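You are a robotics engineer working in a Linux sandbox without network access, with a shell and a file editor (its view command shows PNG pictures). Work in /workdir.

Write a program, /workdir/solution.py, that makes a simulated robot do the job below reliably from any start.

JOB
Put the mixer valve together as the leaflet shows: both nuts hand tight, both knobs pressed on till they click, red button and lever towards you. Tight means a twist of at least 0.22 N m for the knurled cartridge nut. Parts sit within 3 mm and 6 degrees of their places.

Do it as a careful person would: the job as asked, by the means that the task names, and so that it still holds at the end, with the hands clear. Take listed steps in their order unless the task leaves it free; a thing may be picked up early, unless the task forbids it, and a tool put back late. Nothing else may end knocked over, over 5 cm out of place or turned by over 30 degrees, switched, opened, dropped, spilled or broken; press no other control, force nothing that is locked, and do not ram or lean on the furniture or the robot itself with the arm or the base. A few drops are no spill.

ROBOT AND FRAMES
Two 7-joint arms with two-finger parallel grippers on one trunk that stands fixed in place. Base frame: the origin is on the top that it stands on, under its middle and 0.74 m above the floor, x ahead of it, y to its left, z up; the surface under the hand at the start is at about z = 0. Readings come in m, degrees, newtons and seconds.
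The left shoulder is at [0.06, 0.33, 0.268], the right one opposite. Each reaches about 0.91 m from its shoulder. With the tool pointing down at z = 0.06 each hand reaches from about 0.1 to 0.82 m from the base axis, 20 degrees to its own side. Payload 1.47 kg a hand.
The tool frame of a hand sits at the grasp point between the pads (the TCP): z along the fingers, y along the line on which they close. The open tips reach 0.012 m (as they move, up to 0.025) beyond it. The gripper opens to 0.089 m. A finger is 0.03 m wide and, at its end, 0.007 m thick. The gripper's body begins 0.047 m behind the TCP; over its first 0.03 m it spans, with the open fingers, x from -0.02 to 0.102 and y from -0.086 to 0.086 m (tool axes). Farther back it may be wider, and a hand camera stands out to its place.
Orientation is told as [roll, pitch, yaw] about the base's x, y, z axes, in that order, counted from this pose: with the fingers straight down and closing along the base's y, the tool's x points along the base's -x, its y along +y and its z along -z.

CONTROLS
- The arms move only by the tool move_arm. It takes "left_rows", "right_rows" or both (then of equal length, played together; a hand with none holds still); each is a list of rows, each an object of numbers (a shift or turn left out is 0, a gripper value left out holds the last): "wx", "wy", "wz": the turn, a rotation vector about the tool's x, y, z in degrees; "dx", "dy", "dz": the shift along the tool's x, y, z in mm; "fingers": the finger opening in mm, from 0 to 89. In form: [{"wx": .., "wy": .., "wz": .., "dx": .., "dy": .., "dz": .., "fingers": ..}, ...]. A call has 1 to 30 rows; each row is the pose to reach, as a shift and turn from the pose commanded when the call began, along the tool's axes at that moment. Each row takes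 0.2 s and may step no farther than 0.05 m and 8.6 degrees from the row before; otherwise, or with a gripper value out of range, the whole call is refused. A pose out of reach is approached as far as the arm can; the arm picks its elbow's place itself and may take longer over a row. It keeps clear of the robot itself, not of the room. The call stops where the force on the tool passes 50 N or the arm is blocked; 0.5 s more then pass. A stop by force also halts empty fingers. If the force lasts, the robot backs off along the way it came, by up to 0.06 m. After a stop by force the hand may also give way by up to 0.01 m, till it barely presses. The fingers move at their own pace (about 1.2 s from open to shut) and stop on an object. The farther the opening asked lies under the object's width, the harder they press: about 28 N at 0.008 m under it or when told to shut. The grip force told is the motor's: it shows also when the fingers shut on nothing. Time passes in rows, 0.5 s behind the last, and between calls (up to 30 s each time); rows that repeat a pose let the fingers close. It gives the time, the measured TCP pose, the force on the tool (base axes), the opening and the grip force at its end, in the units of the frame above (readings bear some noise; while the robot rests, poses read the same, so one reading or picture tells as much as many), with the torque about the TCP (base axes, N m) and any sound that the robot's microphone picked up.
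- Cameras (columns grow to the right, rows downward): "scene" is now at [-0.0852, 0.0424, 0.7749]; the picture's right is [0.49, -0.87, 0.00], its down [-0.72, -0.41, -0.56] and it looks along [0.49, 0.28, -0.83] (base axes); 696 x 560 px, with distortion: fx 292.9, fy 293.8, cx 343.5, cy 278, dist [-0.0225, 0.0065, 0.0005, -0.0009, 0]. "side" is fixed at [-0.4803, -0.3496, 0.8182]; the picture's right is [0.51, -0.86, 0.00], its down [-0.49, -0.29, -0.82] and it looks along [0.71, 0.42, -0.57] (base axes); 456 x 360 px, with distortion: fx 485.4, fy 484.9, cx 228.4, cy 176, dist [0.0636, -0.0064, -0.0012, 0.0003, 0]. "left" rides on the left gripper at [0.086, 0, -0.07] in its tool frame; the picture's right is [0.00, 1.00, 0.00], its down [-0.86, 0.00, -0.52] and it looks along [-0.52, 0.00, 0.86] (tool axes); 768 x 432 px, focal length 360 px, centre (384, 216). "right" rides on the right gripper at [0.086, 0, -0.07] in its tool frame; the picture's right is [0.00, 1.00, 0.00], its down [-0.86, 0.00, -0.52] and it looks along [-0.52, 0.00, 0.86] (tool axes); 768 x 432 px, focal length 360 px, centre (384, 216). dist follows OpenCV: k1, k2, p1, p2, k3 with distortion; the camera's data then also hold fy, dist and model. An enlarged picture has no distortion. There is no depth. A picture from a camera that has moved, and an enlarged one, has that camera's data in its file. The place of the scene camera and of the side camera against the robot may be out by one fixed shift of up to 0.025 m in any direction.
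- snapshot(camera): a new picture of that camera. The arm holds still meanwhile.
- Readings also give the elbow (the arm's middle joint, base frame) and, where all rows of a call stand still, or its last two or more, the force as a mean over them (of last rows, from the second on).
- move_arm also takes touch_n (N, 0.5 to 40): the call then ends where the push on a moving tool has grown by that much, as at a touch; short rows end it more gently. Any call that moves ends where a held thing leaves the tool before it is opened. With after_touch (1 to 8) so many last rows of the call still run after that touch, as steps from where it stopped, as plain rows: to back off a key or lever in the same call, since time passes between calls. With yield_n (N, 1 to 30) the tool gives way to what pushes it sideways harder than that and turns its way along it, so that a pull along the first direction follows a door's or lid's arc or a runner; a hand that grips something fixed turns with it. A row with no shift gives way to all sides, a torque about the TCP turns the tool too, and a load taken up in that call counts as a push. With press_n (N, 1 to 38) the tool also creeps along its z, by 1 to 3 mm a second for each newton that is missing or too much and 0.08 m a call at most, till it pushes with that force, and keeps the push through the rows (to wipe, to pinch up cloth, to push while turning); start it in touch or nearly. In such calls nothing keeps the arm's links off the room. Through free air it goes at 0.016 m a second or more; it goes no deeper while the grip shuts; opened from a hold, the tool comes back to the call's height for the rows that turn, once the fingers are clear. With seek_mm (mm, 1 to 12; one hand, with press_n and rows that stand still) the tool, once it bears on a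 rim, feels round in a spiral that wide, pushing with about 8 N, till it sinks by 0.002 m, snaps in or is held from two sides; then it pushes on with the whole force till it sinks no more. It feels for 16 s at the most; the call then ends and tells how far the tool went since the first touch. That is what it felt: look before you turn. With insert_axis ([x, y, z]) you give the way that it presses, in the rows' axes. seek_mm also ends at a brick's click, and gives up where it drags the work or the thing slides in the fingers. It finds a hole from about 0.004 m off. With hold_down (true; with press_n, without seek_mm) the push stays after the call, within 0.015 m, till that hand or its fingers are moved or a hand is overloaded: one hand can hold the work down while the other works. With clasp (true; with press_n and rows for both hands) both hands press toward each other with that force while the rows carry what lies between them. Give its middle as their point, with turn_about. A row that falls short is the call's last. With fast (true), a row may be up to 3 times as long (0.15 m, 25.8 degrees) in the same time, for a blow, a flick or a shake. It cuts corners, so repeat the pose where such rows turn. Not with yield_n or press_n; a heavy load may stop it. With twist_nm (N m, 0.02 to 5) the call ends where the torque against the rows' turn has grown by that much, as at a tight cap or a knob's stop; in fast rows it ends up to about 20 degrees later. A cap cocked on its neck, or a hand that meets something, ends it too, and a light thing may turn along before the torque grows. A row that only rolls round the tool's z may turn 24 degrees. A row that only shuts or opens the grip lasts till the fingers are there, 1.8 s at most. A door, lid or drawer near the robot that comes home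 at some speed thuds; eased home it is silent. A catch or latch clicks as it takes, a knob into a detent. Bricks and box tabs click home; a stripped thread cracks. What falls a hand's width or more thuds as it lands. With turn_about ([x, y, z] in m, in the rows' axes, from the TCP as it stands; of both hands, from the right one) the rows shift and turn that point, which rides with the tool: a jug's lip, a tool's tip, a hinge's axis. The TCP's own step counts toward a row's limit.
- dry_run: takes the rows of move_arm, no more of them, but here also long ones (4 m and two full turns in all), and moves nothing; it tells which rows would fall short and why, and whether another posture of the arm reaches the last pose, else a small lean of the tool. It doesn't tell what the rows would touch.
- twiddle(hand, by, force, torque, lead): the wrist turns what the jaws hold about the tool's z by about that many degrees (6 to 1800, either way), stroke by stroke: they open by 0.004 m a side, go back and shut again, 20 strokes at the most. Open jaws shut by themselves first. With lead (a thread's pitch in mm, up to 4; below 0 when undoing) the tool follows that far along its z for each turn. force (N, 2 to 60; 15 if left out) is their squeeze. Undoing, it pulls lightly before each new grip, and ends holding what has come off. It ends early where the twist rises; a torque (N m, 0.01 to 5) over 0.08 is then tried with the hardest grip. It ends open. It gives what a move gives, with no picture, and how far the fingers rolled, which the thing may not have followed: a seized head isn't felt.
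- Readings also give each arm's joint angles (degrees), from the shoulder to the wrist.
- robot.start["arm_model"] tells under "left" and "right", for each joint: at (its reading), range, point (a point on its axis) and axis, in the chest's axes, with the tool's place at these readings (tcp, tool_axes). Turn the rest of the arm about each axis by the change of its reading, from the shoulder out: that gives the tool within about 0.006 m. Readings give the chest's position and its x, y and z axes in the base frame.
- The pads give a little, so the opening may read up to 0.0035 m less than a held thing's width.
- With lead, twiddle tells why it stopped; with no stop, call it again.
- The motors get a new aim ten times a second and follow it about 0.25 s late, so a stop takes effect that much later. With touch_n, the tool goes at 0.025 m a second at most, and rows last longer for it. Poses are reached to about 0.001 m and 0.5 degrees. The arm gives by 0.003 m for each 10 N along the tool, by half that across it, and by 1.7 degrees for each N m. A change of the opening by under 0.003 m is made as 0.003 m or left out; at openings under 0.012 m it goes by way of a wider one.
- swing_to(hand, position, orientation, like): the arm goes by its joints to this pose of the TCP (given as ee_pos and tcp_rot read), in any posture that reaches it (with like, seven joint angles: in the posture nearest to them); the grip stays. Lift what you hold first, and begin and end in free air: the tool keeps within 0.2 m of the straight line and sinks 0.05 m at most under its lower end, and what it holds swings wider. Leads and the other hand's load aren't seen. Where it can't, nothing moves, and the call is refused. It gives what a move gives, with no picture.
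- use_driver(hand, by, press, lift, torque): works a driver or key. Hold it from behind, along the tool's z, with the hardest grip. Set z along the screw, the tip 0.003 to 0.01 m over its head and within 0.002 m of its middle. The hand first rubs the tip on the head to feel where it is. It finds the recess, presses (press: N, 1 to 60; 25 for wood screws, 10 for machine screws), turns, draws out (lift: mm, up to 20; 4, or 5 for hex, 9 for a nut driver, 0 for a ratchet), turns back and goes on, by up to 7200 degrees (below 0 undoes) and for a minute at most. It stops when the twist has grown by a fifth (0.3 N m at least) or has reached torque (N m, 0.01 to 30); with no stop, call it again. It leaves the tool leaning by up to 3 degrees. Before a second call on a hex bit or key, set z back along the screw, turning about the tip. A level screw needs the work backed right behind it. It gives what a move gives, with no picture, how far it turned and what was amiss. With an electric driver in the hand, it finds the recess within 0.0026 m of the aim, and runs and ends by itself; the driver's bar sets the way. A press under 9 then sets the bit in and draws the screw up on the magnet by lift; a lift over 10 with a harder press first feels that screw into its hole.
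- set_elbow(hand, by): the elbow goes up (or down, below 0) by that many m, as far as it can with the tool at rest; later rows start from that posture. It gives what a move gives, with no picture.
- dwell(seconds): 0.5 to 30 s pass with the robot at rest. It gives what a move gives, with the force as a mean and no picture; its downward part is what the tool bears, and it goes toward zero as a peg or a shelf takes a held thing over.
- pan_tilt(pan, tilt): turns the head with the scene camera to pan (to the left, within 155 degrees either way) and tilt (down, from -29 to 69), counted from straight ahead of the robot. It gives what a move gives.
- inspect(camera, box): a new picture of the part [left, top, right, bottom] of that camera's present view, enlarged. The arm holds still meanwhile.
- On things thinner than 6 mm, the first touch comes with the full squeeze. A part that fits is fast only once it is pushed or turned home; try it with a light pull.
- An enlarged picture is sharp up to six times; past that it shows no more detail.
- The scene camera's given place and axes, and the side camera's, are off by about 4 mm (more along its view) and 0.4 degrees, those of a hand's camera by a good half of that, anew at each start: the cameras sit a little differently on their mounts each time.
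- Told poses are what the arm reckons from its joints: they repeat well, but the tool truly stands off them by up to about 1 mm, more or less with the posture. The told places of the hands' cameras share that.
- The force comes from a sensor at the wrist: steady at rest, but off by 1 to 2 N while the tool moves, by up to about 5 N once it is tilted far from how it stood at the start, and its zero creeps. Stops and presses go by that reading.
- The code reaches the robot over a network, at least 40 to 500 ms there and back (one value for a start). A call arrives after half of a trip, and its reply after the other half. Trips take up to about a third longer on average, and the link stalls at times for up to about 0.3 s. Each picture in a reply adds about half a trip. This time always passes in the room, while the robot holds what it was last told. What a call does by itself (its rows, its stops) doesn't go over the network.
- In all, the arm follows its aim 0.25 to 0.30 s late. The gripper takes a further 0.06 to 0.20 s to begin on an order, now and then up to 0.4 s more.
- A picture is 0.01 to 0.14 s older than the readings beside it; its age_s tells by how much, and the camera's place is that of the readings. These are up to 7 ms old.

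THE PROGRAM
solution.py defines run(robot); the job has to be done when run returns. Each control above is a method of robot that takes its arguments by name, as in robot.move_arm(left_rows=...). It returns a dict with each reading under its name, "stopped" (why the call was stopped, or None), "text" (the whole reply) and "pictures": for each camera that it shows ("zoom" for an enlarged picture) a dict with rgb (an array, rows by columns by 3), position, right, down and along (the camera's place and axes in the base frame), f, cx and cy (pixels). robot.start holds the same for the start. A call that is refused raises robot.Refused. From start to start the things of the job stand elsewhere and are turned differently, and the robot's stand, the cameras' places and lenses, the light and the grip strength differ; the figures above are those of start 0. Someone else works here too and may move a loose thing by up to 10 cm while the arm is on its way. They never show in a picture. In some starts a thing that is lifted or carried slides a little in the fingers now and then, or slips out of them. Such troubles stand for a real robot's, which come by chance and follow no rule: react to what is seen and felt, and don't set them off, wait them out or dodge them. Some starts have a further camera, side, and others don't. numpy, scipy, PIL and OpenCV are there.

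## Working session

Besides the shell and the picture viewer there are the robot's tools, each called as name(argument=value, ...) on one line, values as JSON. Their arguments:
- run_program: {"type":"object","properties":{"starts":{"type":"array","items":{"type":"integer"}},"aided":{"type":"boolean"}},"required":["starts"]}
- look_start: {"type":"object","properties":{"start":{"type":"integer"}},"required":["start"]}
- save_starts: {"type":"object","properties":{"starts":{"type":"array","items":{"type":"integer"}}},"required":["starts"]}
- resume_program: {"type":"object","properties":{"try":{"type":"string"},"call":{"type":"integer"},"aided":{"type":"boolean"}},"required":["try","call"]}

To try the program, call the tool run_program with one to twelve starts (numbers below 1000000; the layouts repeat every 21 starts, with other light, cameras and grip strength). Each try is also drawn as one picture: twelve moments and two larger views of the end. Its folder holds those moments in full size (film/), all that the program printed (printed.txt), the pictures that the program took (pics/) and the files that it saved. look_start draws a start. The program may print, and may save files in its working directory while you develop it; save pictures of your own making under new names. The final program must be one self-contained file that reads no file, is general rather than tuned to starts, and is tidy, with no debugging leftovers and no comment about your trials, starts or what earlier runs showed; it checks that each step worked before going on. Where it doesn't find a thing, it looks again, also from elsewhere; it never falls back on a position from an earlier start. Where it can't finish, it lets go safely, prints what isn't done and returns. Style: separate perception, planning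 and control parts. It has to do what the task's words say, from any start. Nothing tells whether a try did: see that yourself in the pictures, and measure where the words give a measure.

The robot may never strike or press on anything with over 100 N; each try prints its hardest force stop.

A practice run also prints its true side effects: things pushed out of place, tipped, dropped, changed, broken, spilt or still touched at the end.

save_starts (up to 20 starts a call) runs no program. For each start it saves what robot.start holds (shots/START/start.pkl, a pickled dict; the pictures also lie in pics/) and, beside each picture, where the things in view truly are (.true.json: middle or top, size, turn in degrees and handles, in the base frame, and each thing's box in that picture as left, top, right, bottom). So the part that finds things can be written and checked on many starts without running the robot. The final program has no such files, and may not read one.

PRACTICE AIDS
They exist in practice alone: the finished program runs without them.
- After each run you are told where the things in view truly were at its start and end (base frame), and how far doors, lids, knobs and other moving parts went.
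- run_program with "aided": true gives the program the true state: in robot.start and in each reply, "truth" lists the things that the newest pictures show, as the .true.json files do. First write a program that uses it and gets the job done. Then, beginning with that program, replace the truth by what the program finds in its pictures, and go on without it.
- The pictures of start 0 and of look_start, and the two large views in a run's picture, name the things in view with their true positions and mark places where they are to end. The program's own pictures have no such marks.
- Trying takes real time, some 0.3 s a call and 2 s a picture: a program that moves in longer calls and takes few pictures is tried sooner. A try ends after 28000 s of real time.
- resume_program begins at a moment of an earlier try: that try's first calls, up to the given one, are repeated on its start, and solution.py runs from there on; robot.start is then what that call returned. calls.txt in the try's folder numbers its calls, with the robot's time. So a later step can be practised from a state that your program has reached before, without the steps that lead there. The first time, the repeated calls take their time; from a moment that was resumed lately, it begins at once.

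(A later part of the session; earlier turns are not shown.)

```bash
cd /workdir; cat src/f_world.py src/e_kin.py
```

```text
# =============================================================================
# Planning: what stands in the way
# =============================================================================

AMPLE = 50.0  # wider gaps count as this wide
BULKY = 20.0  # balls wider than this fill the arm and the gripper's body, and only roughly


class World:
    """What is known of the bench, and the arms that work on it."""

    def __init__(self, arms, valve, leaflet, wall):
        self.arms, self.valve, self.leaflet, self.wall = arms, valve, leaflet, wall
        self.loose, self.mounted = [], []
        self.misses = []  # tool poses at which the fingers got no hold

    def other(self, arm):
        return next(a for a in self.arms if a is not arm)

    def trunk(self):
        return [(STAND, shift()), (POLE, POLE_POSE)] + [(ARM_FOOT, shift(*arm.kin.base)) for arm in self.arms]

    def fixtures(self):
        return [(VALVE, self.valve), (EASEL, self.leaflet), (WALL, self.wall)] + self.trunk()

    def fingers(self):
        return [(fingers_body(round(arm.opening)), arm.pose) for arm in self.arms]

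    def screens(self, valve=None):
        """The fingers, the valve and what is mounted on it, perhaps at another reckoning of its pose."""
        valve = self.valve if valve is None else valve
        mounted = [(part.kind.body, valve @ inv(self.valve) @ part.pose) for part in self.mounted]
        return self.fingers() + [(VALVE, valve)] + mounted

    def things(self, without=()):
        parts = [part.shape for part in self.loose + self.mounted if part not in without]
        return self.fixtures() + [(PLATE_REST, self.valve)] + parts

    def clearance(self, arm, without=(), other_balls=None):
        """A function that tells how far each stack of the arm's balls keeps from everything else."""
        things = self.things(without) + [(STAND_GUARD, shift()), (OWN_GUARD, shift(*arm.kin.base)),
                                         (OTHER_GUARD, shift(*self.other(arm).kin.base))]
        others = self.other(arm).balls() if other_balls is None else other_balls

        def gaps(balls):
            own = ball_gaps(balls[:, WRIST_BALLS], balls[:, SHOULDER_BALLS]) + 12
            moving = balls[:, 2:]
            flat = moving.reshape(-1, 4)
            to_other = (cdist(flat[:, :3], others[:, :3]) - others[:, 3]).min(1) - flat[:, 3]
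            return np.minimum(np.minimum(room_round(flat, things), to_other).reshape(moving.shape[:2]).min(1), own)

        return gaps

    def visible(self, eye, points, balls=None):
        """Which points neither the valve, its surroundings nor an arm (given as balls) hides from the eye."""
        things = self.fixtures() + [part.shape for part in self.mounted]
        if balls is None:
            return unhidden(eye, points, things + self.fingers(), np.vstack([arm.balls() for arm in self.arms]))
        return unhidden(eye, points, things, balls)

    def bare(self, eye, points, parts):
        """Which points have no grey thing behind them: leaflet, robot, wall or one of some parts."""
        ground = eye + (points - eye) * (eye[2] - 1) / np.maximum(eye[2] - points[..., 2:], 1)
        things = self.fixtures()[1:] + self.fingers() + [part.shape for part in parts]
        return unhidden(eye, ground, things, np.vstack([arm.balls() for arm in self.arms]))


def unhidden(eye, points, things, balls):
    flat = points.reshape(-1, 3)
    seen = ~behind_balls(eye, flat, balls)
    for body, pose in things:
        back = inv(pose)
        seen[seen] = ~body.blocks(apply(back, flat[seen]), apply(back, eye))
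    return seen.reshape(points.shape[:-1])


def room_round(balls, things, most=AMPLE):
    """The gap between each ball and the nearest thing."""
    gap = np.full(len(balls), float(most))
    for body, pose in things:
        near = np.flatnonzero(norm(balls[:, :3] - apply(pose, body.middle), axis=1) - body.size - balls[:, 3] < gap)
        local = apply(inv(pose), balls[near, :3])
        close = box_distance(local, body.low, body.high) - balls[near, 3] < gap[near]
        if close.any():
            near = near[close]
            gap[near] = np.minimum(gap[near], body.distance(local[close]) - balls[near, 3])
    return gap


def ball_gaps(ones, others):
    """The least gap between two sets of balls, stack by stack."""
    distance = norm(ones[..., :, None, :3] - others[..., None, :, :3], axis=-1)
    return (distance - ones[..., :, None, 3] - others[..., None, :, 3]).min((-1, -2))


def swollen(balls, margin):
    return balls + [0, 0, 0, 1] * (balls[..., 3:] > BULKY) * margin


def lowest(balls):
    return (balls[..., 2] - balls[..., 3]).min(-1)


def behind_balls(eye, points, balls):
    ways = (points - eye) / norm(points - eye, axis=1)[:, None]
    centres = balls[:, :3] - eye
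    tangent = (centres ** 2).sum(1) - balls[:, 3] ** 2
    return (ways @ centres[tangent > 0].T > np.sqrt(tangent[tangent > 0])).any(1)


# =============================================================================
# Planning: routes through free air
# =============================================================================

PLAIN = (0, 0, 0, 130, 0, 45, 0)
DRAWN_IN = ((170, 420), (260, 400), (200, 630))  # radius and height of the tool
STRETCHED = ((300, 220), (420, 220), (430, 420), (600, 280))
CARRY_FLOOR = 60.0  # routes stay above parts that may not have been seen


def stations(kin, rings, wrists):
    """Postures with the tool upright, all round the base, at the given (radius, height) and wrist angles."""
    poses = np.array([upright_tool(kin.base + [radius, 0, height], 180) for radius, height in rings])
    ahead = kin.solve(poses, kin.seeds(poses, PLAIN))
    return np.array([[shoulder, *angles[1:6], wrist] for angles in ahead[kin.slack(ahead) > 3]
                     for shoulder in range(-165, 166, 15) for wrist in wrists])


def raised(kin, angles):
    """Postures with the tool straight above where it is."""
    poses = np.array([shift(z=rise) for rise in (70, 150, 250)]) @ kin.poses(angles)
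    found = kin.solve(poses, [angles] * 3)
    return found[kin.slack(found) > 3]


def between(one, other):
    return np.linspace(one, other, 3 + int(norm((other - one) * JOINT_COSTS) / 2.2))


def plan_route(world, arm, goal, margin, other_balls=None):
    """Postures from the arm's present one to the goal, or None. The margin may shrink toward both ends."""
    kin, tool, gaps = arm.kin, arm.tool_balls(), world.clearance(arm, other_balls=other_balls)

    def room(angles):
        balls = kin.balls(angles, tool)
        return np.minimum(gaps(balls), lowest(balls) - CARRY_FLOOR)

    ends = np.array([arm.angles, goal])
    end_room = room(ends) - 2

    def free(angles):
        away = cdist(angles * JOINT_COSTS, ends * JOINT_COSTS)
        needed = np.minimum((end_room + 0.5 * np.maximum(away - 4, 0)).min(1), margin)
        return (room(angles) >= needed) & ~(arm.shuns(angles) & (away[:, 0] > 24))

    if free(between(*ends)).all():
        return ends
    nodes = np.vstack([raised(kin, ends[0]), raised(kin, ends[1]), stations(kin, DRAWN_IN + STRETCHED, ends[:, 6])])
    nodes = np.vstack([ends, nodes[free(nodes)]])
    lengths = cdist(nodes * JOINT_COSTS, nodes * JOINT_COSTS)
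    lengths = lengths + 25 + lengths ** 2 / 600
    checked = set()
    for _ in range(200):
        total, before = dijkstra(lengths, indices=1, return_predecessors=True)
        if np.isinf(total[0]):
            break
        path = [0]
        while path[-1] != 1:
            path.append(before[path[-1]])
        for edge in set(zip(path, path[1:])) - checked:
            if free(between(*nodes[list(edge)])).all():
                checked.add(edge)
            else:
                lengths[edge] = lengths[edge[::-1]] = np.inf
        if checked.issuperset(zip(path, path[1:])):
            return nodes[path]
    return None


def swings(kin, one, other):
    """The stops on a way between two postures, so that the tool never strays far from a straight line."""
    tools = kin.poses(np.linspace(one, other, 9))[:, :3, 3]
    astray = norm(tools - np.linspace(tools[0], tools[-1], 9), axis=1).max()
    if astray < 120 and tools[:, 2].min() > tools[[0, -1], 2].min() - 25:
        return [other]
    return swings(kin, one, (one + other) / 2) + swings(kin, (one + other) / 2, other)


def rests(world, arm, merit):
    """The arm's present posture and its drawn-in ones, best first; `merit` judges stacks of its balls."""
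    angles = stations(arm.kin, DRAWN_IN, [arm.angles[6]])
    clear = world.clearance(arm)(arm.kin.balls(angles, arm.tool_balls())) > 25
    angles = np.vstack([arm.angles, angles[clear]])
    ways = norm((angles - arm.angles) * JOINT_COSTS, axis=1)
    return angles[np.argsort(0.1 * ways + 10 * (ways > 0) - merit(arm.kin.balls(angles, arm.tool_balls())))]


def plan_travel(world, approach):
    """A route for the other arm to step aside, and one for this arm to the top of an approach; or None."""
    arm, other = approach.arm, world.other(approach.arm)
    work, way = (arm.kin.balls(angles, arm.tool_balls()).reshape(-1, 4) for angles in (
        [approach.angles, approach.low_angles], np.linspace(arm.angles, approach.angles, 8)))

    def merit(balls):
        room = ball_gaps(balls, work)
        return 2 * np.minimum(room, 45) + 0.5 * np.clip(room, 0, 100) + 0.4 * np.clip(ball_gaps(balls, way), -40, 60)

    choices = []
    for rest in rests(world, other, merit):
        if len(choices) < 5 and all(abs(rest - chosen).max() > 35 for chosen in choices):
            choices.append(rest)
    for margin, rest in itertools.product((25, 10), choices):
        balls = other.kin.balls(rest, other.tool_balls())[0]
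        route = plan_route(world, arm, approach.angles, margin, balls) if ball_gaps(balls, work) > 6 else None
        aside = plan_route(world, other, rest, margin) if route is not None else None
        if aside is not None:
            return aside, route
    return None


def column(arm):
    """The balls of an arm that can't be moved out of the way."""
    return np.array([[*arm.kin.base[:2], height, 58] for height in range(200, 560, 60)])
# =============================================================================
# Planning: the arms' kinematics and the room they take up
# =============================================================================

# Balls that fill the right arm with all joints at zero: link, centre from the base, radius.
LINK_BALLS = np.array([
    (1, 0, 0, 200, 50), (1, 0, 0, 265, 56), (1, 0, 45, 268, 54),
    (2, 0, 88, 268, 55), (2, 0, 85, 330, 52), (2, 0, 60, 385, 55), (2, 0, 15, 430, 54),
    (3, 0, 0, 490, 48), (3, 25, 0, 530, 50), (3, 52, 0, 561, 52),
    (4, 52, -40, 561, 48), (4, 52, -75, 561, 50), (4, 25, -78, 625, 50), (4, 0, -70, 680, 50),
    (4, -20, -30, 700, 50), (4, -25, 0, 725, 48),
    (5, -25, 0, 775, 44), (5, -25, -35, 820, 48), (5, -25, -65, 860, 44), (5, -25, -65, 903, 44),
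    (6, -25, -10, 903, 44), (6, -65, 0, 900, 44), (6, -101, 0, 890, 46), (6, -101, 0, 930, 46),
    (6, -101, 0, 975, 44)], float)
SHOULDER_BALLS = slice(0, 6)
WRIST_BALLS = slice(19, None)  # with those of the hand, which follow
JOINT_COSTS = np.array([1.0, 1.0, 0.8, 0.8, 0.5, 0.5, 0.3])


def hand_balls(opening):
    """Balls that fill the gripper, in the tool frame: centre and radius."""
    tip, pad = finger_reach(opening), opening / 2
    balls = [(0, 0, -132, 45), (0, 18, -98, 40), (0, -18, -98, 40), (0, 25, -70, 24), (0, -25, -70, 24),
             (0, 0, -70, 24), (-50, 0, -100, 32), (86, 0, -72, 26), (55, 0, -92, 16)]
    for side in (-1, 1):
        balls += [(x, side * (pad + 3.5), tip - back, 3.5) for x in (-11.5, 0, 11.5) for back in (3.5, 11)]
        balls += [(x, side * (pad + 6), tip - back, 6.5) for x in (-9, 9) for back in (21, 32)]
        balls += [(x, side * (pad + 12), tip - 46, 12) for x in (-5, 5)]
        balls += [(0, side * (pad + 22), tip - 64, 19), (0, side * (pad + 22), tip - 88, 20)]
    return np.array(balls, float)


def part_balls(part):
    """A row of balls round a part."""
    body = part.kind.body
    half = (body.high - body.low) / 2
    count = int(np.ceil(half.max() / np.median(half)))
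    way = np.eye(3)[half.argmax()] * half.max()
    centres = apply(part.pose, np.linspace(body.middle - way, body.middle + way, 2 * count + 1)[1::2])
    return np.c_[centres, np.full(count, 1.2 * np.median(half))]


def carried(poses, balls):
    """Balls at each of several poses."""
    centres = balls[:, :3] @ np.swapaxes(poses[..., :3, :3], -1, -2) + poses[..., None, :3, 3]
    return np.concatenate([centres, np.broadcast_to(balls[:, 3:], centres.shape[:-1] + (1,))], axis=-1)


class Kinematics:
    """One arm's joints. All methods work on stacks of joint angles or poses."""

    def __init__(self, start, hand):
        model = start["arm_model"][hand]
        chest = frame(*start["chest axes"], 1000 * np.array(start["chest position"]))
        self.side = 1 if hand == "right" else -1
        self.limits = np.array(model["range"], float)
        self.limits[3, 0] = 25  # a straighter elbow or wrist can't guide the tool
        self.limits[5] = 5, 150
        self.points, self.axes = np.zeros((2, 7, 3))
        unwound = chest
        for k, (point, axis, angle) in enumerate(zip(1000 * np.array(model["point"]), model["axis"], model["at"])):
            axis = np.array(axis) / norm(axis)
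            self.points[k], self.axes[k] = apply(unwound, point), unwound[:3, :3] @ axis
            unwound = unwound @ shift(*point) @ turn(*(-angle * axis)) @ shift(*-point)
        self.tool = unwound @ frame(*model["tool_axes"], 1000 * np.array(model["tcp"]))
        self.base = self.points[0] * [1, 1, 0]

    def links(self, angles):
        """How each link is moved from where it is with all joints at zero."""
        joints = np.zeros((len(angles), 7, 4, 4))
        turns = Rotation.from_rotvec((np.radians(angles)[..., None] * self.axes).reshape(-1, 3))
        joints[..., :3, :3] = turns.as_matrix().reshape(-1, 7, 3, 3)
        joints[..., :3, 3] = self.points - (joints[..., :3, :3] @ self.points[..., None])[..., 0]
        joints[..., 3, 3] = 1
        for k in range(1, 7):
            joints[:, k] = joints[:, k - 1] @ joints[:, k]
        return joints

    def poses(self, angles):
        return self.links(np.atleast_2d(angles))[:, 6] @ self.tool

    def balls(self, angles, tool):
        """The balls of the links, followed by those that ride with the tool."""
        links = self.links(np.atleast_2d(angles))
        centres = np.c_[LINK_BALLS[:, 1:4] * [1, self.side, 1] + self.base, np.ones(len(LINK_BALLS))]
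        balls = (links[:, LINK_BALLS[:, 0].astype(int) - 1] @ centres[..., None])[..., 0]
        balls[..., 3] = LINK_BALLS[:, 4]
        return np.concatenate([balls, carried(links[:, 6] @ self.tool, tool)], axis=1)

    def slack(self, angles):
        """How far the joints keep from their limits."""
        return np.minimum(angles - self.limits[:, 0], self.limits[:, 1] - angles).min(-1)

    def seeds(self, poses, posture):
        """A posture, turned toward each pose at the shoulder and at the wrist."""
        way = poses[:, :3, 3] - self.base
        own = place(self.poses(posture)[0]) - self.base
        angles = np.tile(np.array(posture, float), (len(poses), 1))
        angles[:, 0] = wrap(angles[:, 0] + self.side * (np.degrees(np.arctan2(way[:, 1], way[:, 0])) - heading(own)))
        tools = self.poses(angles)
        left = np.swapaxes(tools[:, :3, :3], 1, 2) @ poses[:, :3, :3]
        roll = np.degrees(np.arctan2(left[:, 1, 0] - left[:, 0, 1], left[:, 0, 0] + left[:, 1, 1]))
        angles[:, 6] = wrap(angles[:, 6] + roll * np.sign(self.axes[6] @ self.tool[:3, 2]))
        return angles

    def solve(self, poses, seeds):
        """Joint angles near the seeds for the poses, with the upper arm's twist kept; NaN where there are none."""
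        angles = np.array(seeds, float)
        busy = np.arange(len(angles))
        for _ in range(20):
            if not len(busy):
                break
            links = self.links(angles[busy])
            tools = links[:, 6] @ self.tool
            twist = Rotation.from_matrix(poses[busy, :3, :3] @ np.swapaxes(tools[:, :3, :3], 1, 2)).as_rotvec()
            miss = np.c_[poses[busy, :3, 3] - tools[:, :3, 3], 300 * twist]
            axes = (links[..., :3, :3] @ self.axes[..., None])[..., 0]
            points = (links[..., :3, :3] @ self.points[..., None])[..., 0] + links[..., :3, 3]
            rates = np.concatenate([np.cross(axes, tools[:, None, :3, 3] - points), 300 * axes], axis=2)
            rates[:, 2] = 0
            damped = np.swapaxes(rates, 1, 2) @ rates + 20 * np.eye(6)
            step = np.degrees(rates @ np.linalg.solve(damped, miss[..., None]))
            angles[busy] += step[..., 0] / np.maximum(1, abs(step).max(1) / 25)
            busy = busy[abs(miss).max(1) > 0.3]
        angles[busy] = np.nan
        return angles
```

```bash
cd /workdir; cat src/h_arm.py; cat tools/dev.py
```

```text
# =============================================================================
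# Control: one arm with its camera
# =============================================================================

ROW_KEYS = ("dx", "dy", "dz", "wx", "wy", "wz")


class Setback(Exception):
    """A step went wrong and can be tried again."""


class Slipped(Setback):
    """The held part has left the fingers."""

    def __init__(self, part):
        super().__init__(f"the {part.kind.name} slipped from the fingers")
        self.part = part


class GiveUp(Exception):
    """The job can't be finished."""


def camera_pose(picture):
    return frame(picture["right"], picture["down"], picture["along"], 1000 * np.array(picture["position"]))


def as_view(picture, wood=None):
    return View(picture["rgb"], camera_pose(picture), picture["f"], (picture["cx"], picture["cy"]), wood)


class Arm:
    def __init__(self, robot, hand):
        self.robot, self.hand = robot, hand
        self.kin = Kinematics(robot.start, hand)
        self.load = None  # the held part, with its pose in the tool frame
        self.span = 0.0  # its width between the pads
        self.valve = None  # the valve's pose as this arm reckons it
        self.shunned = []  # postures that it couldn't get to
        self.failures = 0  # how often it couldn't put a part on
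        self.clicked = False
        self.read(robot.start)
        self.lens = as_view(robot.start["pictures"][hand])
        self.mount = inv(self.pose) @ self.lens.pose

    # -- state ----------------------------------------------------------------

    def read(self, reply):
        self.pose = shift(*1000 * np.array(reply[f"{self.hand}_ee_pos"]))
        self.pose[:3, :3] = Rotation.from_euler("xyz", reply[f"{self.hand}_tcp_rot"], degrees=True).as_matrix()
        self.pose = self.pose @ DOWN
        self.angles = np.array(reply[f"{self.hand}_joint angles"], float)
        self.opening = 1000 * reply[f"{self.hand}_width"]
        self.stopped = reply["stopped"] or ""
        self.clicked |= any(sound in str(reply.get("heard")) for sound in ("snap", "click"))
        if self.load and (self.opening < self.span - 5 or "left the tool" in self.stopped):
            part, self.load = self.held(), None
            raise Slipped(part)

    def misgivings(self, angles):
        """How near each posture is to each shunned one, from 0 to 1."""
        return np.exp(-cdist(angles * JOINT_COSTS, np.reshape(self.shunned, (-1, 7)) * JOINT_COSTS) / 40)

    def shuns(self, angles):
        return (self.misgivings(angles)[:, -3:] > 0.75).any(1)

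    def tool_balls(self):
        return np.vstack([hand_balls(self.opening)] + ([part_balls(self.load)] if self.load else []))

    def balls(self):
        return self.kin.balls(self.angles, self.tool_balls())[0]

    def held(self):
        """The held part in the base frame."""
        return Part(self.load.kind, self.pose @ self.load.pose)

    # -- camera ---------------------------------------------------------------

    def frames(self, camera, points):
        """Which points the camera would have in its picture from a pose."""
        return self.lens.covers(self.lens.posed(camera).project(points), 25)

    def look(self, point=None, radius=0.0):
        """A picture of the whole view, or an enlarged one round a point."""
        if point is None:
            picture = self.robot.snapshot(camera=self.hand)["pictures"][self.hand]
        else:
            lens = self.lens.posed(self.pose @ self.mount)
            half = lens.extent * np.clip(radius * lens.density(point) / lens.extent[1], 1 / 12, 1 / 2)
            middle = np.clip(lens.project(point), half, lens.extent - half)
            box = np.round(np.r_[middle - half, middle + half]).astype(int).tolist()
            picture = self.robot.inspect(camera=self.hand, box=box)["pictures"]["zoom"]
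        return as_view(picture, self.lens.wood).posed(self.pose @ self.mount)

    # -- motion ---------------------------------------------------------------

    def play(self, rows, **options):
        try:
            self.read(self.robot.move_arm(**{f"{self.hand}_rows": rows}, **options))
        except self.robot.Refused as refusal:
            raise Setback(f"the {self.hand} arm can't make that move: {refusal}")

    def play_poses(self, poses, **options):
        """Goes through some poses; tells whether it got to the last."""
        self.play([dict(zip(ROW_KEYS, as_six(inv(self.pose) @ pose).tolist())) for pose in poses], **options)
        return self.arrived(poses[-1])

    def arrived(self, pose):
        return not self.stopped and norm(place(self.pose - pose)) < 4

    def glide(self, pose, step=25.0, **options):
        """Goes straight to a pose, `step` mm a row; tells whether it got there."""
        six = as_six(inv(self.pose) @ pose)
        count = int(np.clip(np.ceil(max(norm(six[:3]) / step, norm(six[3:]) / 6)), 1, 30))
        return self.play_poses([self.pose @ nudge(six * k / count) for k in range(1, count + 1)], **options)

    def grip(self, opening):
        self.play([{"fingers": float(opening)}])

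    def let_go(self, opening):
        self.load = None
        self.grip(opening)

    def swing(self, angles):
        """Goes to a posture by the joints; where that is refused, as next to the other arm, by short rows."""
        pose = self.kin.poses(angles)[0]
        orientation = Rotation.from_matrix((pose @ inv(DOWN))[:3, :3]).as_euler("xyz", degrees=True)
        try:
            self.read(self.robot.swing_to(hand=self.hand, position=(place(pose) / 1000).tolist(),
                                          orientation=orientation.tolist(), like=angles.tolist()))
        except self.robot.Refused:
            way = self.kin.poses(np.linspace(self.angles, angles, 3 + int(abs(angles - self.angles).sum() / 4))[1:])
            for first in range(0, len(way), 10):
                if not self.play_poses(way[first:first + 10]):
                    break
        if not self.arrived(pose) or abs(self.angles - angles).max() > 2 * AT_HAND:
            self.shunned.append(angles)
            raise Setback(f"the {self.hand} arm can't go that way")

    def follow(self, route):
        for one, other in zip(route, route[1:]):
            if abs(other - one).max() > 0.2:
                for stop in swings(self.kin, one, other):
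                    self.swing(stop)

    def twiddle(self, by, lead, torque):
        """Turns what is between the jaws; tells how far, and whether the twist rose to the torque."""
        reply = self.robot.twiddle(hand=self.hand, by=by, force=25, torque=torque, lead=lead)
        self.read(reply)
        return abs(reply["fingers rolled"]), "rose to the torque" in self.stopped
import sys,json,glob,pickle,time,os
sys.path.insert(0,'/workdir')
src=''.join(open(f).read()+'\n' for f in sorted(glob.glob('/workdir/src/[a-z]_*.py'))).rstrip()+'\n'
if not os.path.exists('/workdir/main.py') or open('/workdir/main.py').read()!=src: open('/workdir/main.py','w').write(src)
import main as M
from main import *
sys.modules['mainmod']=M
np.set_printoptions(precision=2,suppress=True,linewidth=220)
WOOD=np.array([.27,.42,4.95])
def load(f,wood=WOOD):
    j=json.load(open(f.replace('.png','.json')));rgb=cv2.imread(f)[:,:,::-1].copy()
    v=View(rgb,frame(j['right'],j['down'],j['along'],np.array(j['position'])*1000),j['f'],(j['cx'],j['cy']),wood);v.name=f;return v
def overlay(v,items,k=1,screens=()):
    im=cv2.resize(v.rgb[:,:,::-1],None,fx=k,fy=k,interpolation=cv2.INTER_CUBIC if k>1 else cv2.INTER_AREA)
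    for it in items:
        b,p=it[:2];t=edge_points(v,b,p,screens)
        for u in v.project(apply(p,t[:,:3])):
            if abs(u).max()<1e4: cv2.circle(im,tuple(((u*k-.5)*16).astype(int).tolist()),12,it[3] if len(it)>3 else (0,255,0),-1,cv2.LINE_AA,4)
        if len(it)>2 and it[2]: cv2.putText(im,it[2],tuple(np.clip(v.project(place(p))*k+[8,-8],[0,14],1e4).astype(int).tolist()),0,.5,(255,255,0),1,cv2.LINE_AA)
    return im
def sheet(ims,cols,out='/tmp/m1.png'):
    h=max(i.shape[0] for i in ims);w=max(i.shape[1] for i in ims)
    ims=[cv2.copyMakeBorder(i,0,h-i.shape[0],0,w-i.shape[1],cv2.BORDER_CONSTANT) for i in ims]
    while len(ims)%cols: ims.append(ims[0]*0)
    cv2.imwrite(out,np.vstack([np.hstack(ims[i:i+cols]) for i in range(0,len(ims),cols)]))
def truth(n):
    T={}
    for f in glob.glob(f'/workdir/shots/{n%21}/pics/*.true.json'):
        for t in json.load(open(f))['things']: T[(t['name'],tuple(t['centre']))]=t
    return list(T.values())
def recs(run):
    run='/workdir/runs/'+run
    rec=pickle.load(open(run+'/rec.pkl','rb'))
    J=[(f,json.load(open(f))) for f in sorted(glob.glob(run+'/pics/*.json')) if '.true' not in f]
    for r in rec:
        r['view']=None
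        if r.get('told') is None: continue
        c=[f for f,j in J if norm(np.array(j['position'])*1000-place(r['told']))<1e-6 and (('zoom' in f)==(r['tag'] not in('observe','far','near'))) and ('f' not in r or abs(j['f']-r['f'])<1e-6)]
        if c: r['file']=c[0].replace('.json','.png');r['view']=load(r['file'],r['wood']).posed(r['camera'])
    return rec
KN={k.name:k for k in KINDS}
class Fake:
    Refused=Exception
    def __init__(s,n): s.start=pickle.load(open(f'/workdir/shots/{n%21 if n%21<20 else 0}/start.pkl','rb'))
def world_from(run,r):
    rb=Fake(int(run.split('start')[1]));arms=[Arm(rb,'left'),Arm(rb,'right')]
    for a,q,o in zip(arms,r['angles'],r['openings']): a.angles=q;a.opening=o;a.pose=a.kin.poses(q)[0];a.valve=r['valve']
    w=World(arms,r['valve'],r['leaflet'],r['wall'])
    w.loose=[Part(KN[n],p,s) for n,p,s in r['parts']];w.mounted=[Part(KN[n],p) for n,p in r['mounted']]
    return w
def P(p): return '%s %.2f %s y%.0f t%.0f'%(p.kind.name,p.score,place(p.pose).round(1),yaw_of(p.pose),tilt_of(p.pose))
```

```bash
cd /workdir; sed -n 1,330p src/i_job.py
```

```text
# =============================================================================
# The job: keeping track of the bench
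# =============================================================================


def persist(action, tries):
    """Repeats an action until it goes without a setback."""
    for _ in range(tries):
        try:
            return action()
        except Setback as setback:
            reason = setback
    raise GiveUp(reason)


def window_round(part):
    return shift(*part.middle[:2]), 165, 165


def within(window, points):
    return (abs(apply(inv(window[0]), points)[..., :2]) < np.array(window[1:]) - 10).all(-1)


class Lookout:
    """Uses the cameras to learn where things are, and moves the arms for that."""

    def __init__(self, robot):
        self.robot = robot
        self.arms = [Arm(robot, "left"), Arm(robot, "right")]
        self.world = World(self.arms, *self.find_station())
        self.wanted = [step.kind for step in STEPS]
        self.astray = set()  # kinds of which a part may lie in any stance
        self.phantoms = []  # parts that turned out not to be there
        self.spots = self.chances = None  # places on the bench, and how likely a missing part is at each

    # -- moving about ---------------------------------------------------------

    def travel(self, approach):
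        """Brings an arm to the top of an approach; the other one steps aside."""
        if approach is None:
            raise Setback("no arm can get there")
        routes = plan_travel(self.world, approach)
        if routes is None:
            approach.arm.shunned.append(approach.angles)
            raise Setback("there is no free way")
        self.world.other(approach.arm).follow(routes[0])
        approach.arm.follow(routes[1])
        return approach.arm

    def park(self, arm, merit):
        for rest in rests(self.world, arm, merit)[:4]:
            route = plan_route(self.world, arm, rest, 25)
            if route is not None:
                return arm.follow(route)

    # -- the fixed cameras ----------------------------------------------------

    def mosaic(self, camera):
        """A fixed camera's whole view, from nine enlarged parts."""
        extent = as_view(self.robot.start["pictures"][camera]).extent
        corners = [np.array([column, row]) * extent * 0.325 for row in range(3) for column in range(3)]
        boxes = [np.r_[corner, corner + 0.35 * extent].astype(int).tolist() for corner in corners]
        tiles = [as_view(self.robot.inspect(camera=camera, box=box)["pictures"]["zoom"]) for box in boxes]
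        view = stitch(tiles, tiles[4].focal)
        view.wood = wood_tones(view, level_grid(shift(230), 150, 250, 5))
        return view

    def wide_views(self):
        yield self.mosaic("scene")
        if "side" in self.robot.start["pictures"]:
            yield self.mosaic("side")
        pan, tilt = self.robot.start["head pan, tilt"]
        for aside in (-35, 35, 0):
            self.robot.pan_tilt(pan=pan + aside, tilt=tilt)
            for arm in self.arms:
                arm.glide(turn(z=-4 * arm.kin.side) @ shift(z=30) @ arm.pose, touch_n=8)
            yield self.mosaic("scene")

    def find_station(self):
        """The poses of the valve, the leaflet and the wall."""
        for view in self.wide_views():
            score, valve = find_valve(view)
            if score > SURE:
                score, leaflet = find_leaflet(view, valve)
                if score > LIKELY:
                    return valve, leaflet, find_wall(view, valve, leaflet)
        raise GiveUp("I can't see the valve and its leaflet")

    def overview(self):
        """Looks over the whole bench with the scene camera, past the arms."""
        eye = place(camera_pose(self.robot.start["pictures"]["scene"]))
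        shares = self.chances / self.chances.sum()
        for arm in self.arms:
            self.park(arm, lambda stack: np.array([-900 * shares @ behind_balls(eye, self.spots, b) for b in stack]))
        view = align_to_valve(self.mosaic("scene"), self.world.valve)
        score, leaflet = find_leaflet(view, self.world.valve)
        if score > SURE:
            self.world.leaflet = leaflet
        self.observe(view, self.bench())

    # -- the hands' cameras ---------------------------------------------------

    def calibrate(self, arm):
        """Measures the empty valve from three sides, which also tells how the hand's camera sits."""
        world, views = self.world, []
        for wrist in sorted([-110, 0, 110], reverse=arm.angles[6] > 0):
            self.travel(plan_valve_view(world, arm, wrist))
            if not views:
                view = arm.look()
                arm.lens.wood = view.wood = wood_tones(view, level_grid(world.valve, 300, 200, 5))
                score, valve = find_valve_closely(view, world.valve)
                if score < 0.28:
                    raise Setback("the valve isn't where it seemed to be")
            views.append(arm.look(apply(valve, [0, 0, 60]), 52 + 38 * abs(arm.pose[:3, 0] @ valve[:3, 0])))
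        error, valve = fit_mount(views, valve)
        if np.median([score_of(view.posed(view.pose @ error), VALVE_TOP, valve) for view in views]) < LIKELY:
            raise Setback("the pictures of the valve don't agree")
        arm.mount, arm.valve = arm.mount @ error, valve
        correction = valve @ inv(world.valve)
        world.valve, world.leaflet, world.wall = valve, correction @ world.leaflet, correction @ world.wall

    def prepare(self):
        for arm in self.arms:
            persist(lambda: self.calibrate(arm), 4)
        spots = level_grid(self.world.valve @ shift(y=-40), 625, 400, 25, 10).reshape(-1, 3)
        self.spots = spots[room_round(np.c_[spots, np.zeros(len(spots))], self.world.fixtures()) > 5]
        self.chances = np.exp(-(norm(self.spots - place(self.world.valve), axis=1) / 450) ** 4)
        persist(self.overview, 3)

    def bench(self):
        """The window in which parts are looked for: its middle and its half sides."""
        return (self.world.valve @ shift(y=-50), *((640, 410) if self.astray else (510, 345)))

    def observe(self, view, window, expected=()):
        """Brings the list of loose parts up to date within a window, where some may be expected."""
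        def visible(points):
            near_enough = norm(points - view.eye, axis=-1) < view.focal / 0.5
            return view.covers(view.project(points)) & near_enough & world.visible(view.eye, points)

        def in_sight(part):
            return visible(apply(part.pose, part.kind.body.corners)).mean()

        def credible(found):
            for part, phantom in itertools.product(found, self.phantoms):
                if part.kind is phantom.kind and norm(part.middle - phantom.middle) < 30:
                    part.score *= 0.87
            return [part for part in found if part.score > LIKELY and in_sight(part) > 0.5]

        world, grid, screens = self.world, level_grid(*window, 3), self.world.screens()
        kinds = [kind for kind in KINDS if kind in self.wanted]
        seen = credible([part for kind in kinds for part in find_standing(view, kind, grid, visible)])
        for kind in [kind for kind in kinds if kind in self.astray]:
            others = [p for p in best_apart(seen + world.loose, self.wanted) if p.kind is not kind]
            bare = partial(world.bare, view.eye, parts=[p for p in others if p.score > CONVINCING])
            hints = [np.r_[p.middle[:2], p.bottom * (p.bottom > 30)] for p in expected if p.kind is kind]
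            for part in find_strays(view, kind, grid, visible, bare, screens, hints):
                seen += credible([part])
                convincing = [p for p in seen if p.kind is kind and p.score > CONVINCING]
                if len(best_apart(convincing, self.wanted)) == self.wanted.count(kind):
                    break
        for part in world.loose:
            if within(window, part.middle) and in_sight(part) > 0.6:
                if part.score > TRUSTED and not any(overlap(part, other) for other in seen):
                    self.suspect(part.middle, 110)
                part.score *= 0.62 if in_sight(part) > 0.95 else 0.85
        world.loose = best_apart([part for part in world.loose + seen if part.score > LIKELY], self.wanted)
        self.chances[within(window, self.spots) & visible(self.spots)] *= 0.15

    def examine(self, arm, part):
        """Looks closely at a part under the hand; gives it anew, or None if it isn't there."""
        world, kind = self.world, part.kind
        world.loose = [other for other in world.loose if other is not part]
        self.observe(arm.look(), window_round(part), [part])
        guesses = [other for other in world.loose if other.kind is kind and norm(other.middle - part.middle) < 30]
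        world.loose = [other for other in world.loose if other not in guesses]
        if kind in self.astray or all(guess.score < part.score for guess in guesses):
            guesses.append(part)
        neighbours = [other.shape for other in world.loose if apart(other.pose, part.pose) < 120]
        screens = world.screens() + world.trunk() + neighbours
        view = arm.look(guesses[0].middle, kind.body.size + (22 if kind in self.astray else 8))
        fits = {guess: refind(view, guess, screens) for guess in guesses}
        fit = max(fits.values(), key=lambda fit: evidence(view, *fit.shape, fit.score, screens))
        if kind in self.astray and fit.score <= SURE and part.score > CONVINCING and fits[part].score > FAINT:
            fit = replace(fits[part], score=TRUSTED)
        if fit.score > SURE:
            world.loose = [other for other in world.loose if not overlap(other, fit)] + [fit]
            return fit
        self.refute(part)
        return None

    def inspect_seat(self, arm, step):
        """The step's part on or over its seat, or None; where it doesn't look right, it looks from other sides."""
        world, kind = self.world, step.kind
        home, eyes, fits = Part(kind, step.seat(world.valve)), [], []
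        for _ in range(3):
            arm = arm or self.travel(plan_part_view(world, home, eyes))
            seat = step.seat(arm.valve)
            view = arm.look(apply(seat, kind.body.middle) + 8 * UP, kind.body.size + 18)
            fits.append(find_on_seat(view, kind, seat, step.entry - 12, world.screens(arm.valve)))
            fits[-1].pose = world.valve @ inv(arm.valve) @ fits[-1].pose
            if fits[-1].score > 0.65 and step.holds(world.valve, fits[-1]):
                break
            arm, eyes = None, eyes + [view.eye]
        world.loose = [part for part in world.loose if part.kind is not kind or apart(part.pose, home.pose) > 20]
        fit = max(fits, key=lambda fit: fit.score + 0.1 * step.holds(world.valve, fit))
        if fit.score < 0.6:
            return None
        world.loose.append(fit)
        return fit

    def refute(self, part):
        """Notes that a part isn't where it seemed to be."""
        self.world.loose = [other for other in self.world.loose if other is not part]
        self.phantoms.append(part)
        if part.score > TRUSTED:
            self.suspect(part.middle, 110)

    def suspect(self, point, spread):
        """Notes that a part has gone missing near a point."""
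        distance = norm((self.spots - point)[:, :2], axis=1) / spread
        self.chances = np.maximum(self.chances, 0.01) + np.exp(-distance ** 2) + 0.15 * np.exp(-distance / 1.5)

    def search(self):
        """Takes one more look at where a missing part is likeliest to be."""
        arm = self.travel(plan_search_view(self.world, self.spots, self.chances * within(self.bench(), self.spots)))
        self.observe(arm.look(), self.bench())

    def known(self, kind):
        return [part for part in self.world.loose if part.kind is kind]


# =============================================================================
# The job: handling the parts
# =============================================================================

TOUCH = 4.0  # N


class Handler:
    """Finds parts, takes them, and sets them down to turn them over or to make room."""

    def __init__(self, lookout):
        self.lookout, self.world = lookout, lookout.world
        self.looks = 0  # spent on searching since a part was last taken

    def grasp(self, approach, part):
        """Goes down an approach, closes on the part and lifts it."""
        arm, kind = approach.arm, part.kind
        arm.grip(approach.opening)
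        if arm.glide(approach.low @ shift(z=-45), touch_n=TOUCH) and arm.glide(approach.low, 4, touch_n=TOUCH):
            arm.grip(0)
            if abs(arm.opening - approach.width) < 2.5:
                hold = inv(arm.pose) @ squared(part)
                arm.load, arm.span = Part(kind, shift(y=-apply(hold, kind.core.middle)[1]) @ hold), arm.opening
                self.world.loose.remove(part)
            else:
                arm.grip(approach.opening)
        elif not arm.stopped:
            arm.shunned.append(approach.angles)
            arm.glide(approach.high, 15)
            raise Setback(f"the {arm.hand} hand falls short of the {kind.name}")
        if arm.load and (tilt_of(arm.pose) < 170 or part.bottom > 30):
            arm.glide(shift(z=20 if part.bottom < 30 else max(20, HOVER - part.bottom)) @ arm.pose, 8)
        if not arm.load or part.bottom < 30:
            arm.glide(approach.low @ shift(z=-BACK_OFF), 15)
        if not arm.load:
            self.world.misses.append(approach.low)
            self.lookout.refute(part)
            self.lookout.observe(arm.look(), window_round(part))
            raise Setback(f"the fingers missed the {kind.name}")

    def take(self, part, seat):
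        """Looks at a part closely and takes it; gives the approach, or None if that didn't come about."""
        world, kind = self.world, part.kind
        approach = None if kind in self.lookout.astray else plan_grasp(world, part, seat)
        for looks in range(5):
            if approach:
                approach.arm.grip(approach.opening)
            arm = self.lookout.travel(approach or plan_part_view(world, part))
            part = self.lookout.examine(arm, part)
            if part is None:
                return None
            approach = looks > 1 and plan_grasp(world, part, seat, arms=[arm]) or plan_grasp(world, part, seat)
            if approach is None:
                return self.make_room(part)
            if approach.arm is arm and approach.at_hand:
                self.grasp(approach, part)
                return approach
        approach.arm.shunned.append(approach.angles)
        raise Setback(f"the {kind.name} can't be reached")

    def make_room(self, part):
        """Moves away the neighbour that keeps the fingers from a part."""
        for other in sorted(self.world.loose, key=lambda p: norm(p.middle - part.middle))[1:4]:
            if plan_grasp(self.world, part, None, [other]) and plan_grasp(self.world, other, None):
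                return self.move_aside(other, [part.middle])
        self.lookout.refute(part)
        raise Setback(f"the {part.kind.name} can't be reached")

    def move_aside(self, part, shunned):
        approach = self.take(part, None)
        if approach:
            self.set_down(approach.arm, shunned)

    def set_down(self, arm, shunned=()):
        """Sets the held part on a free spot, as near upright as the grip allows."""
        shunned = list(shunned)
        for _ in range(3):
            self.measure_load(arm)
            approach = plan_set_down(self.world, arm, shunned)
            self.lookout.travel(approach)
            planned = arm.load.pose
            self.measure_load(arm)
            low = approach.low @ planned @ inv(arm.load.pose)
            if arm.glide(shift(z=15) @ low, touch_n=TOUCH):
                arm.glide(shift(z=-10) @ low, 1.5, touch_n=TOUCH)
            part = arm.held()
            if part.bottom < 7:
                arm.let_go(arm.span + SPARE)
                self.world.loose.append(settled(part))
                if tilt_of(part.pose) > 10 or tilt_of(arm.pose) < 170:
                    self.lookout.astray.add(part.kind)
                arm.glide(arm.pose @ shift(z=-BACK_OFF), 10)
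                return
            arm.glide(approach.high)
            shunned.append(part.middle)
        raise Setback(f"there is no free spot for the {arm.load.kind.name}")

    def put_away(self, arm):
        """Gets rid of the held part: on a free spot, or else on what is under the hand."""
```

```bash
cd /workdir; sed -n 331,600p src/i_job.py
```

```text
        try:
            self.set_down(arm)
        except Setback:
            if arm.load:
                arm.glide(shift(z=-arm.held().bottom - 5) @ arm.pose, 8, touch_n=TOUCH)
                arm.let_go(arm.span + SPARE)
                arm.glide(shift(z=BACK_OFF) @ arm.pose, 12)

    def measure_load(self, arm):
        part = arm.held()
        view = arm.look(part.middle, part.kind.body.size + 10)
        fit = find_in_hand(view, part, arm.pose, arm.opening)
        if fit.score > 0.35:
            arm.load = Part(part.kind, inv(arm.pose) @ fit.pose)

    def find(self, kind):
        """A loose part of a kind. The longer it has to look for one, the weaker a match it follows up."""
        lookout = self.lookout
        for doubt in itertools.count():
            part = max(lookout.known(kind), key=lambda p: p.score + (p.bottom > 30 and p.score > TRUSTED), default=None)
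            if part and part.score > TRUSTED - 0.07 * doubt:
                return part
            self.looks += 1
            if self.looks > 36:
                raise GiveUp(f"I can't find the {kind.name}")
            if self.looks > 5:
                lookout.astray.add(kind)
            if self.looks % 7 == 3 and self.looks > 7:
                lookout.phantoms.clear()
            if self.looks == 14 and kind is not PLATE and lookout.known(PLATE):  # it may lie under or on the plate
                plate = lookout.known(PLATE)[0]
                self.move_aside(plate, [plate.middle])
                lookout.suspect(plate.middle, 80)
            if self.looks % 7 == 3:
                lookout.overview()
            else:
                lookout.search()

    def fetch(self, kind, seat):
        """Gives an arm that holds a part in a grip that suits its seat."""
        for _ in range(10):
            for arm in self.world.arms:
                if arm.load:
                    self.set_down(arm)
            approach = self.take(self.find(kind), seat)
            if approach and not approach.detours:
                self.looks = 0
                return approach.arm
        raise Setback(f"I can't get hold of the {kind.name}")


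# =============================================================================
# The job: the leaflet's steps
# =============================================================================


@dataclass
class Step:
    name: str
    kind: Kind
    along: float  # where on the valve
    foot: float  # height of the part's foot when it is home
    rest: float  # ... when it is merely put on
    entry: float  # ... when it may first touch
    push: float = 5.0  # the force that puts it on, in N

    def seat(self, valve, foot=None):
        return valve @ shift(self.along, 0, self.foot if foot is None else foot)

    def holds(self, valve, part, foot=None):
        """Whether a part sits straight on the seat, no higher than it rests there or than a given height."""
        off = inv(self.seat(valve, self.rest if foot is None else foot)) @ squared(part)
        straight = tilt_of(off) < 4.5 and (part.kind.turns == 1 or abs(yaw_of(off)) < 4)
        return part.kind is self.kind and straight and norm(off[:2, 3]) < 3.2 and off[2, 3] < 3


STEPS = (Step("white cartridge into the hot bore", WHITE, -BORE_X, 48, 48, 73, 14),
         Step("blue cartridge into the cold bore", FLOW, BORE_X, 48, 48, 73, 14),
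         Step("nut on the hot side", NUTS, -BORE_X, 66, 70.3, 84),
         Step("nut on the cold side", NUTS, BORE_X, 66, 70.3, 84),
         Step("stop ring on the white cartridge", RING, -BORE_X, 82, 82, 91),
         Step("sleeve on the hot side", SLEEVES, -BORE_X, 48, 48, 83),
         Step("sleeve on the cold side", SLEEVES, BORE_X, 48, 48, 83),
         Step("face plate", PLATE, 0, 68, 68, 93),
         Step("temperature knob", KNOB, -BORE_X, 94, 95, 111, 10),
         Step("lever knob", LEVER, BORE_X, 94, 95, 111, 10))
NUT_PITCH = 1.5
NUT_TORQUE = 0.35  # N m; well above the 0.22 that counts as tight
GIVE = 0.7  # how far the arm yields, in mm for each N


class Fitter:
    """Fits the parts to the valve."""

    def __init__(self, lookout):
        self.lookout, self.world, self.handler = lookout, lookout.world, Handler(lookout)
        self.dropped = None  # a part that fell and hasn't been looked for yet

    def aim(self, arm, step, foot):
        """The tool pose that puts the held part upright over its seat, with its foot at a height."""
        seat = step.seat(arm.valve, foot)
        if step.kind.turns == 1:
            seat = seat @ turn(z=yaw_of(inv(seat) @ arm.held().pose))
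        return seat @ inv(arm.load.pose)

    def push(self, arm, step, pose):
        return arm.glide(shift(z=-4 - GIVE * step.push) @ pose, 2, touch_n=step.push)

    def insert(self, arm, step):
        """Lowers the held part until it rests where it belongs, and lets go of it."""
        self.lookout.travel(plan_placing(self.world, arm, step.kind, arm.load.pose, step.seat(arm.valve)))
        for attempt in range(4):
            self.handler.measure_load(arm)
            arm.glide(self.aim(arm, step, HOVER - 12), 8)
            if arm.glide(self.aim(arm, step, step.entry + 3), 5, touch_n=TOUCH):
                self.push(arm, step, self.aim(arm, step, step.rest))
            if attempt and arm.held().bottom > step.rest + 2:
                arm.play([{"dz": 0.0}] * 3, press_n=8, seek_mm=2 + attempt)
                self.push(arm, step, shift(z=step.rest - arm.held().bottom) @ arm.pose)
            foot = arm.held().bottom
            above = shift(z=HOVER - foot) @ arm.pose
            if foot < step.rest + min(2 + attempt, 4) or not arm.glide(above, 5, touch_n=25):  # home, or stuck fast
                arm.let_go(step.kind.width + 9)
                arm.glide(above, 12)
                return
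        arm.failures += 1
        raise Setback(f"the {step.kind.name} doesn't go on")

    def reach(self, part, tool, opening):
        """Brings a hand over a part on the valve; gives its approach to a tool pose in the valve's frame."""
        approach = plan_fastening(self.world, part, tool, opening)
        if approach:
            approach.arm.grip(opening)
        self.lookout.travel(approach)
        return approach

    def screw(self, step, nut):
        """Turns the nut down until it is tight; gives the arm. A nut that binds early is taken off again."""
        approach = self.reach(nut, step.seat(shift(), nut.bottom) @ top_grip(NUTS, 0), NUTS.width + SPARE)
        arm, turned_by, tight = approach.arm, 0.0, False
        if arm.glide(approach.low, 5, touch_n=TOUCH):
            while not tight and turned_by < 2000:
                angle, tight = arm.twiddle(720, NUT_PITCH, NUT_TORQUE)
                turned_by += max(angle, 90)
        early = tight and turned_by < 0.4 * 360 * (nut.bottom - step.foot - 1) / NUT_PITCH
        if early:
            arm.twiddle(-turned_by - 360, -NUT_PITCH, 2 * NUT_TORQUE)
        arm.grip(NUTS.width + SPARE)
        arm.glide(shift(z=HOVER - step.foot) @ arm.pose, 12)
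        if early or not tight:
            raise Setback("the nut doesn't run down")
        return arm

    def press(self, step, knob):
        """Presses on the knob's top with shut fingers, clear of its button, until it clicks; gives the arm."""
        top = step.seat(shift()) @ shift(0, 6, BARE_KNOB.high[2] + finger_reach(0)) @ DOWN
        approach = self.reach(knob, top, 0)
        arm = approach.arm
        arm.glide(shift(z=6) @ approach.low, 8, touch_n=TOUCH)
        for force in (24, 30, 36):
            if not any(a.clicked for a in self.world.arms):
                arm.glide(shift(z=-10 - GIVE * force) @ approach.low, 3, touch_n=force)
        home = any(a.clicked for a in self.world.arms) or arm.pose[2, 3] < approach.low[2, 3] + 1
        arm.glide(approach.high, 12)
        arm.grip(step.kind.width + SPARE)
        if not home:
            raise Setback(f"the {step.kind.name} doesn't click")
        return arm

    def track_down(self, step):
        """Looks for a part that fell: on the seats under it, then round about."""
        lookout, part = self.lookout, self.dropped
        lookout.astray.add(part.kind)
        for arm in self.world.arms:
            arm.grip(70)
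        for other in STEPS:
            if part.kind is step.kind is other.kind and other not in STEPS[:STEPS.index(step)] \
                    and apart(part.pose, other.seat(self.world.valve)) < 40:
                lookout.inspect_seat(None, other)
        self.dropped = None
        lookout.suspect(part.middle, 110)
        for _ in range(3):
            if len(lookout.known(part.kind)) < lookout.wanted.count(part.kind):
                lookout.search()

    def fit(self, step):
        """One attempt at a step, from whatever state the last one left."""
        lookout, valve = self.lookout, self.world.valve
        if self.dropped:
            self.track_down(step)
        part = next((part for part in lookout.known(step.kind) if step.holds(valve, part)), None)
        if part is None:
            arm = self.handler.fetch(step.kind, step.seat(valve))
            for each in self.world.arms:
                each.clicked = False
            self.insert(arm, step)
            part = self.confirm(arm, step, step.rest)
        if step.kind is NUTS:
            part = self.confirm(self.screw(step, part), step, step.foot)
        elif step.kind in (KNOB, LEVER):
            part = self.confirm(self.press(step, part), step, step.foot)
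        self.world.loose.remove(part)
        self.world.mounted.append(Part(step.kind, step.seat(valve)))
        lookout.wanted.remove(step.kind)

    def confirm(self, arm, step, foot):
        """The step's part, seen to sit on its seat with its foot at a height."""
        part = self.lookout.inspect_seat(arm, step)
        if part is None:
            self.dropped = Part(step.kind, step.seat(self.world.valve))
        if part is None or not step.holds(self.world.valve, part, foot):
            self.lookout.astray.add(step.kind)
            raise Setback(f"the {step.kind.name} isn't home")
        return part

    def carry_out(self, step):
        def attempt():
            try:
                self.fit(step)
            except Slipped as slip:
                self.dropped = slip.part
                raise

        persist(attempt, 15)
        self.world.misses.clear()
        for arm in self.world.arms:
            arm.shunned.clear()

    def withdraw(self):
        """Puts down what the hands still hold, and takes them clear of the valve."""
        valve = np.array([[*apply(self.world.valve, [0, 0, 60]), 140]])

        def attempt():
            for arm in self.world.arms:
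                if arm.load:
                    self.handler.put_away(arm)
                self.lookout.park(arm, lambda balls: np.minimum(ball_gaps(balls, valve), 120))

        persist(attempt, 4)


def run(robot):
    left, fitter = list(STEPS), None
    try:
        lookout = Lookout(robot)
        lookout.prepare()
        fitter = Fitter(lookout)
        while left:
            fitter.carry_out(left[0])
            left.pop(0)
    except (GiveUp, Setback) as reason:
        print(f"Stopped: {reason}. Not done: {', '.join(step.name for step in left)}.")
    try:
        if fitter:
            fitter.withdraw()
    except GiveUp as reason:
        print(f"The hands may not be clear: {reason}.")
    if not left:
        print("The mixer valve is assembled.")
```

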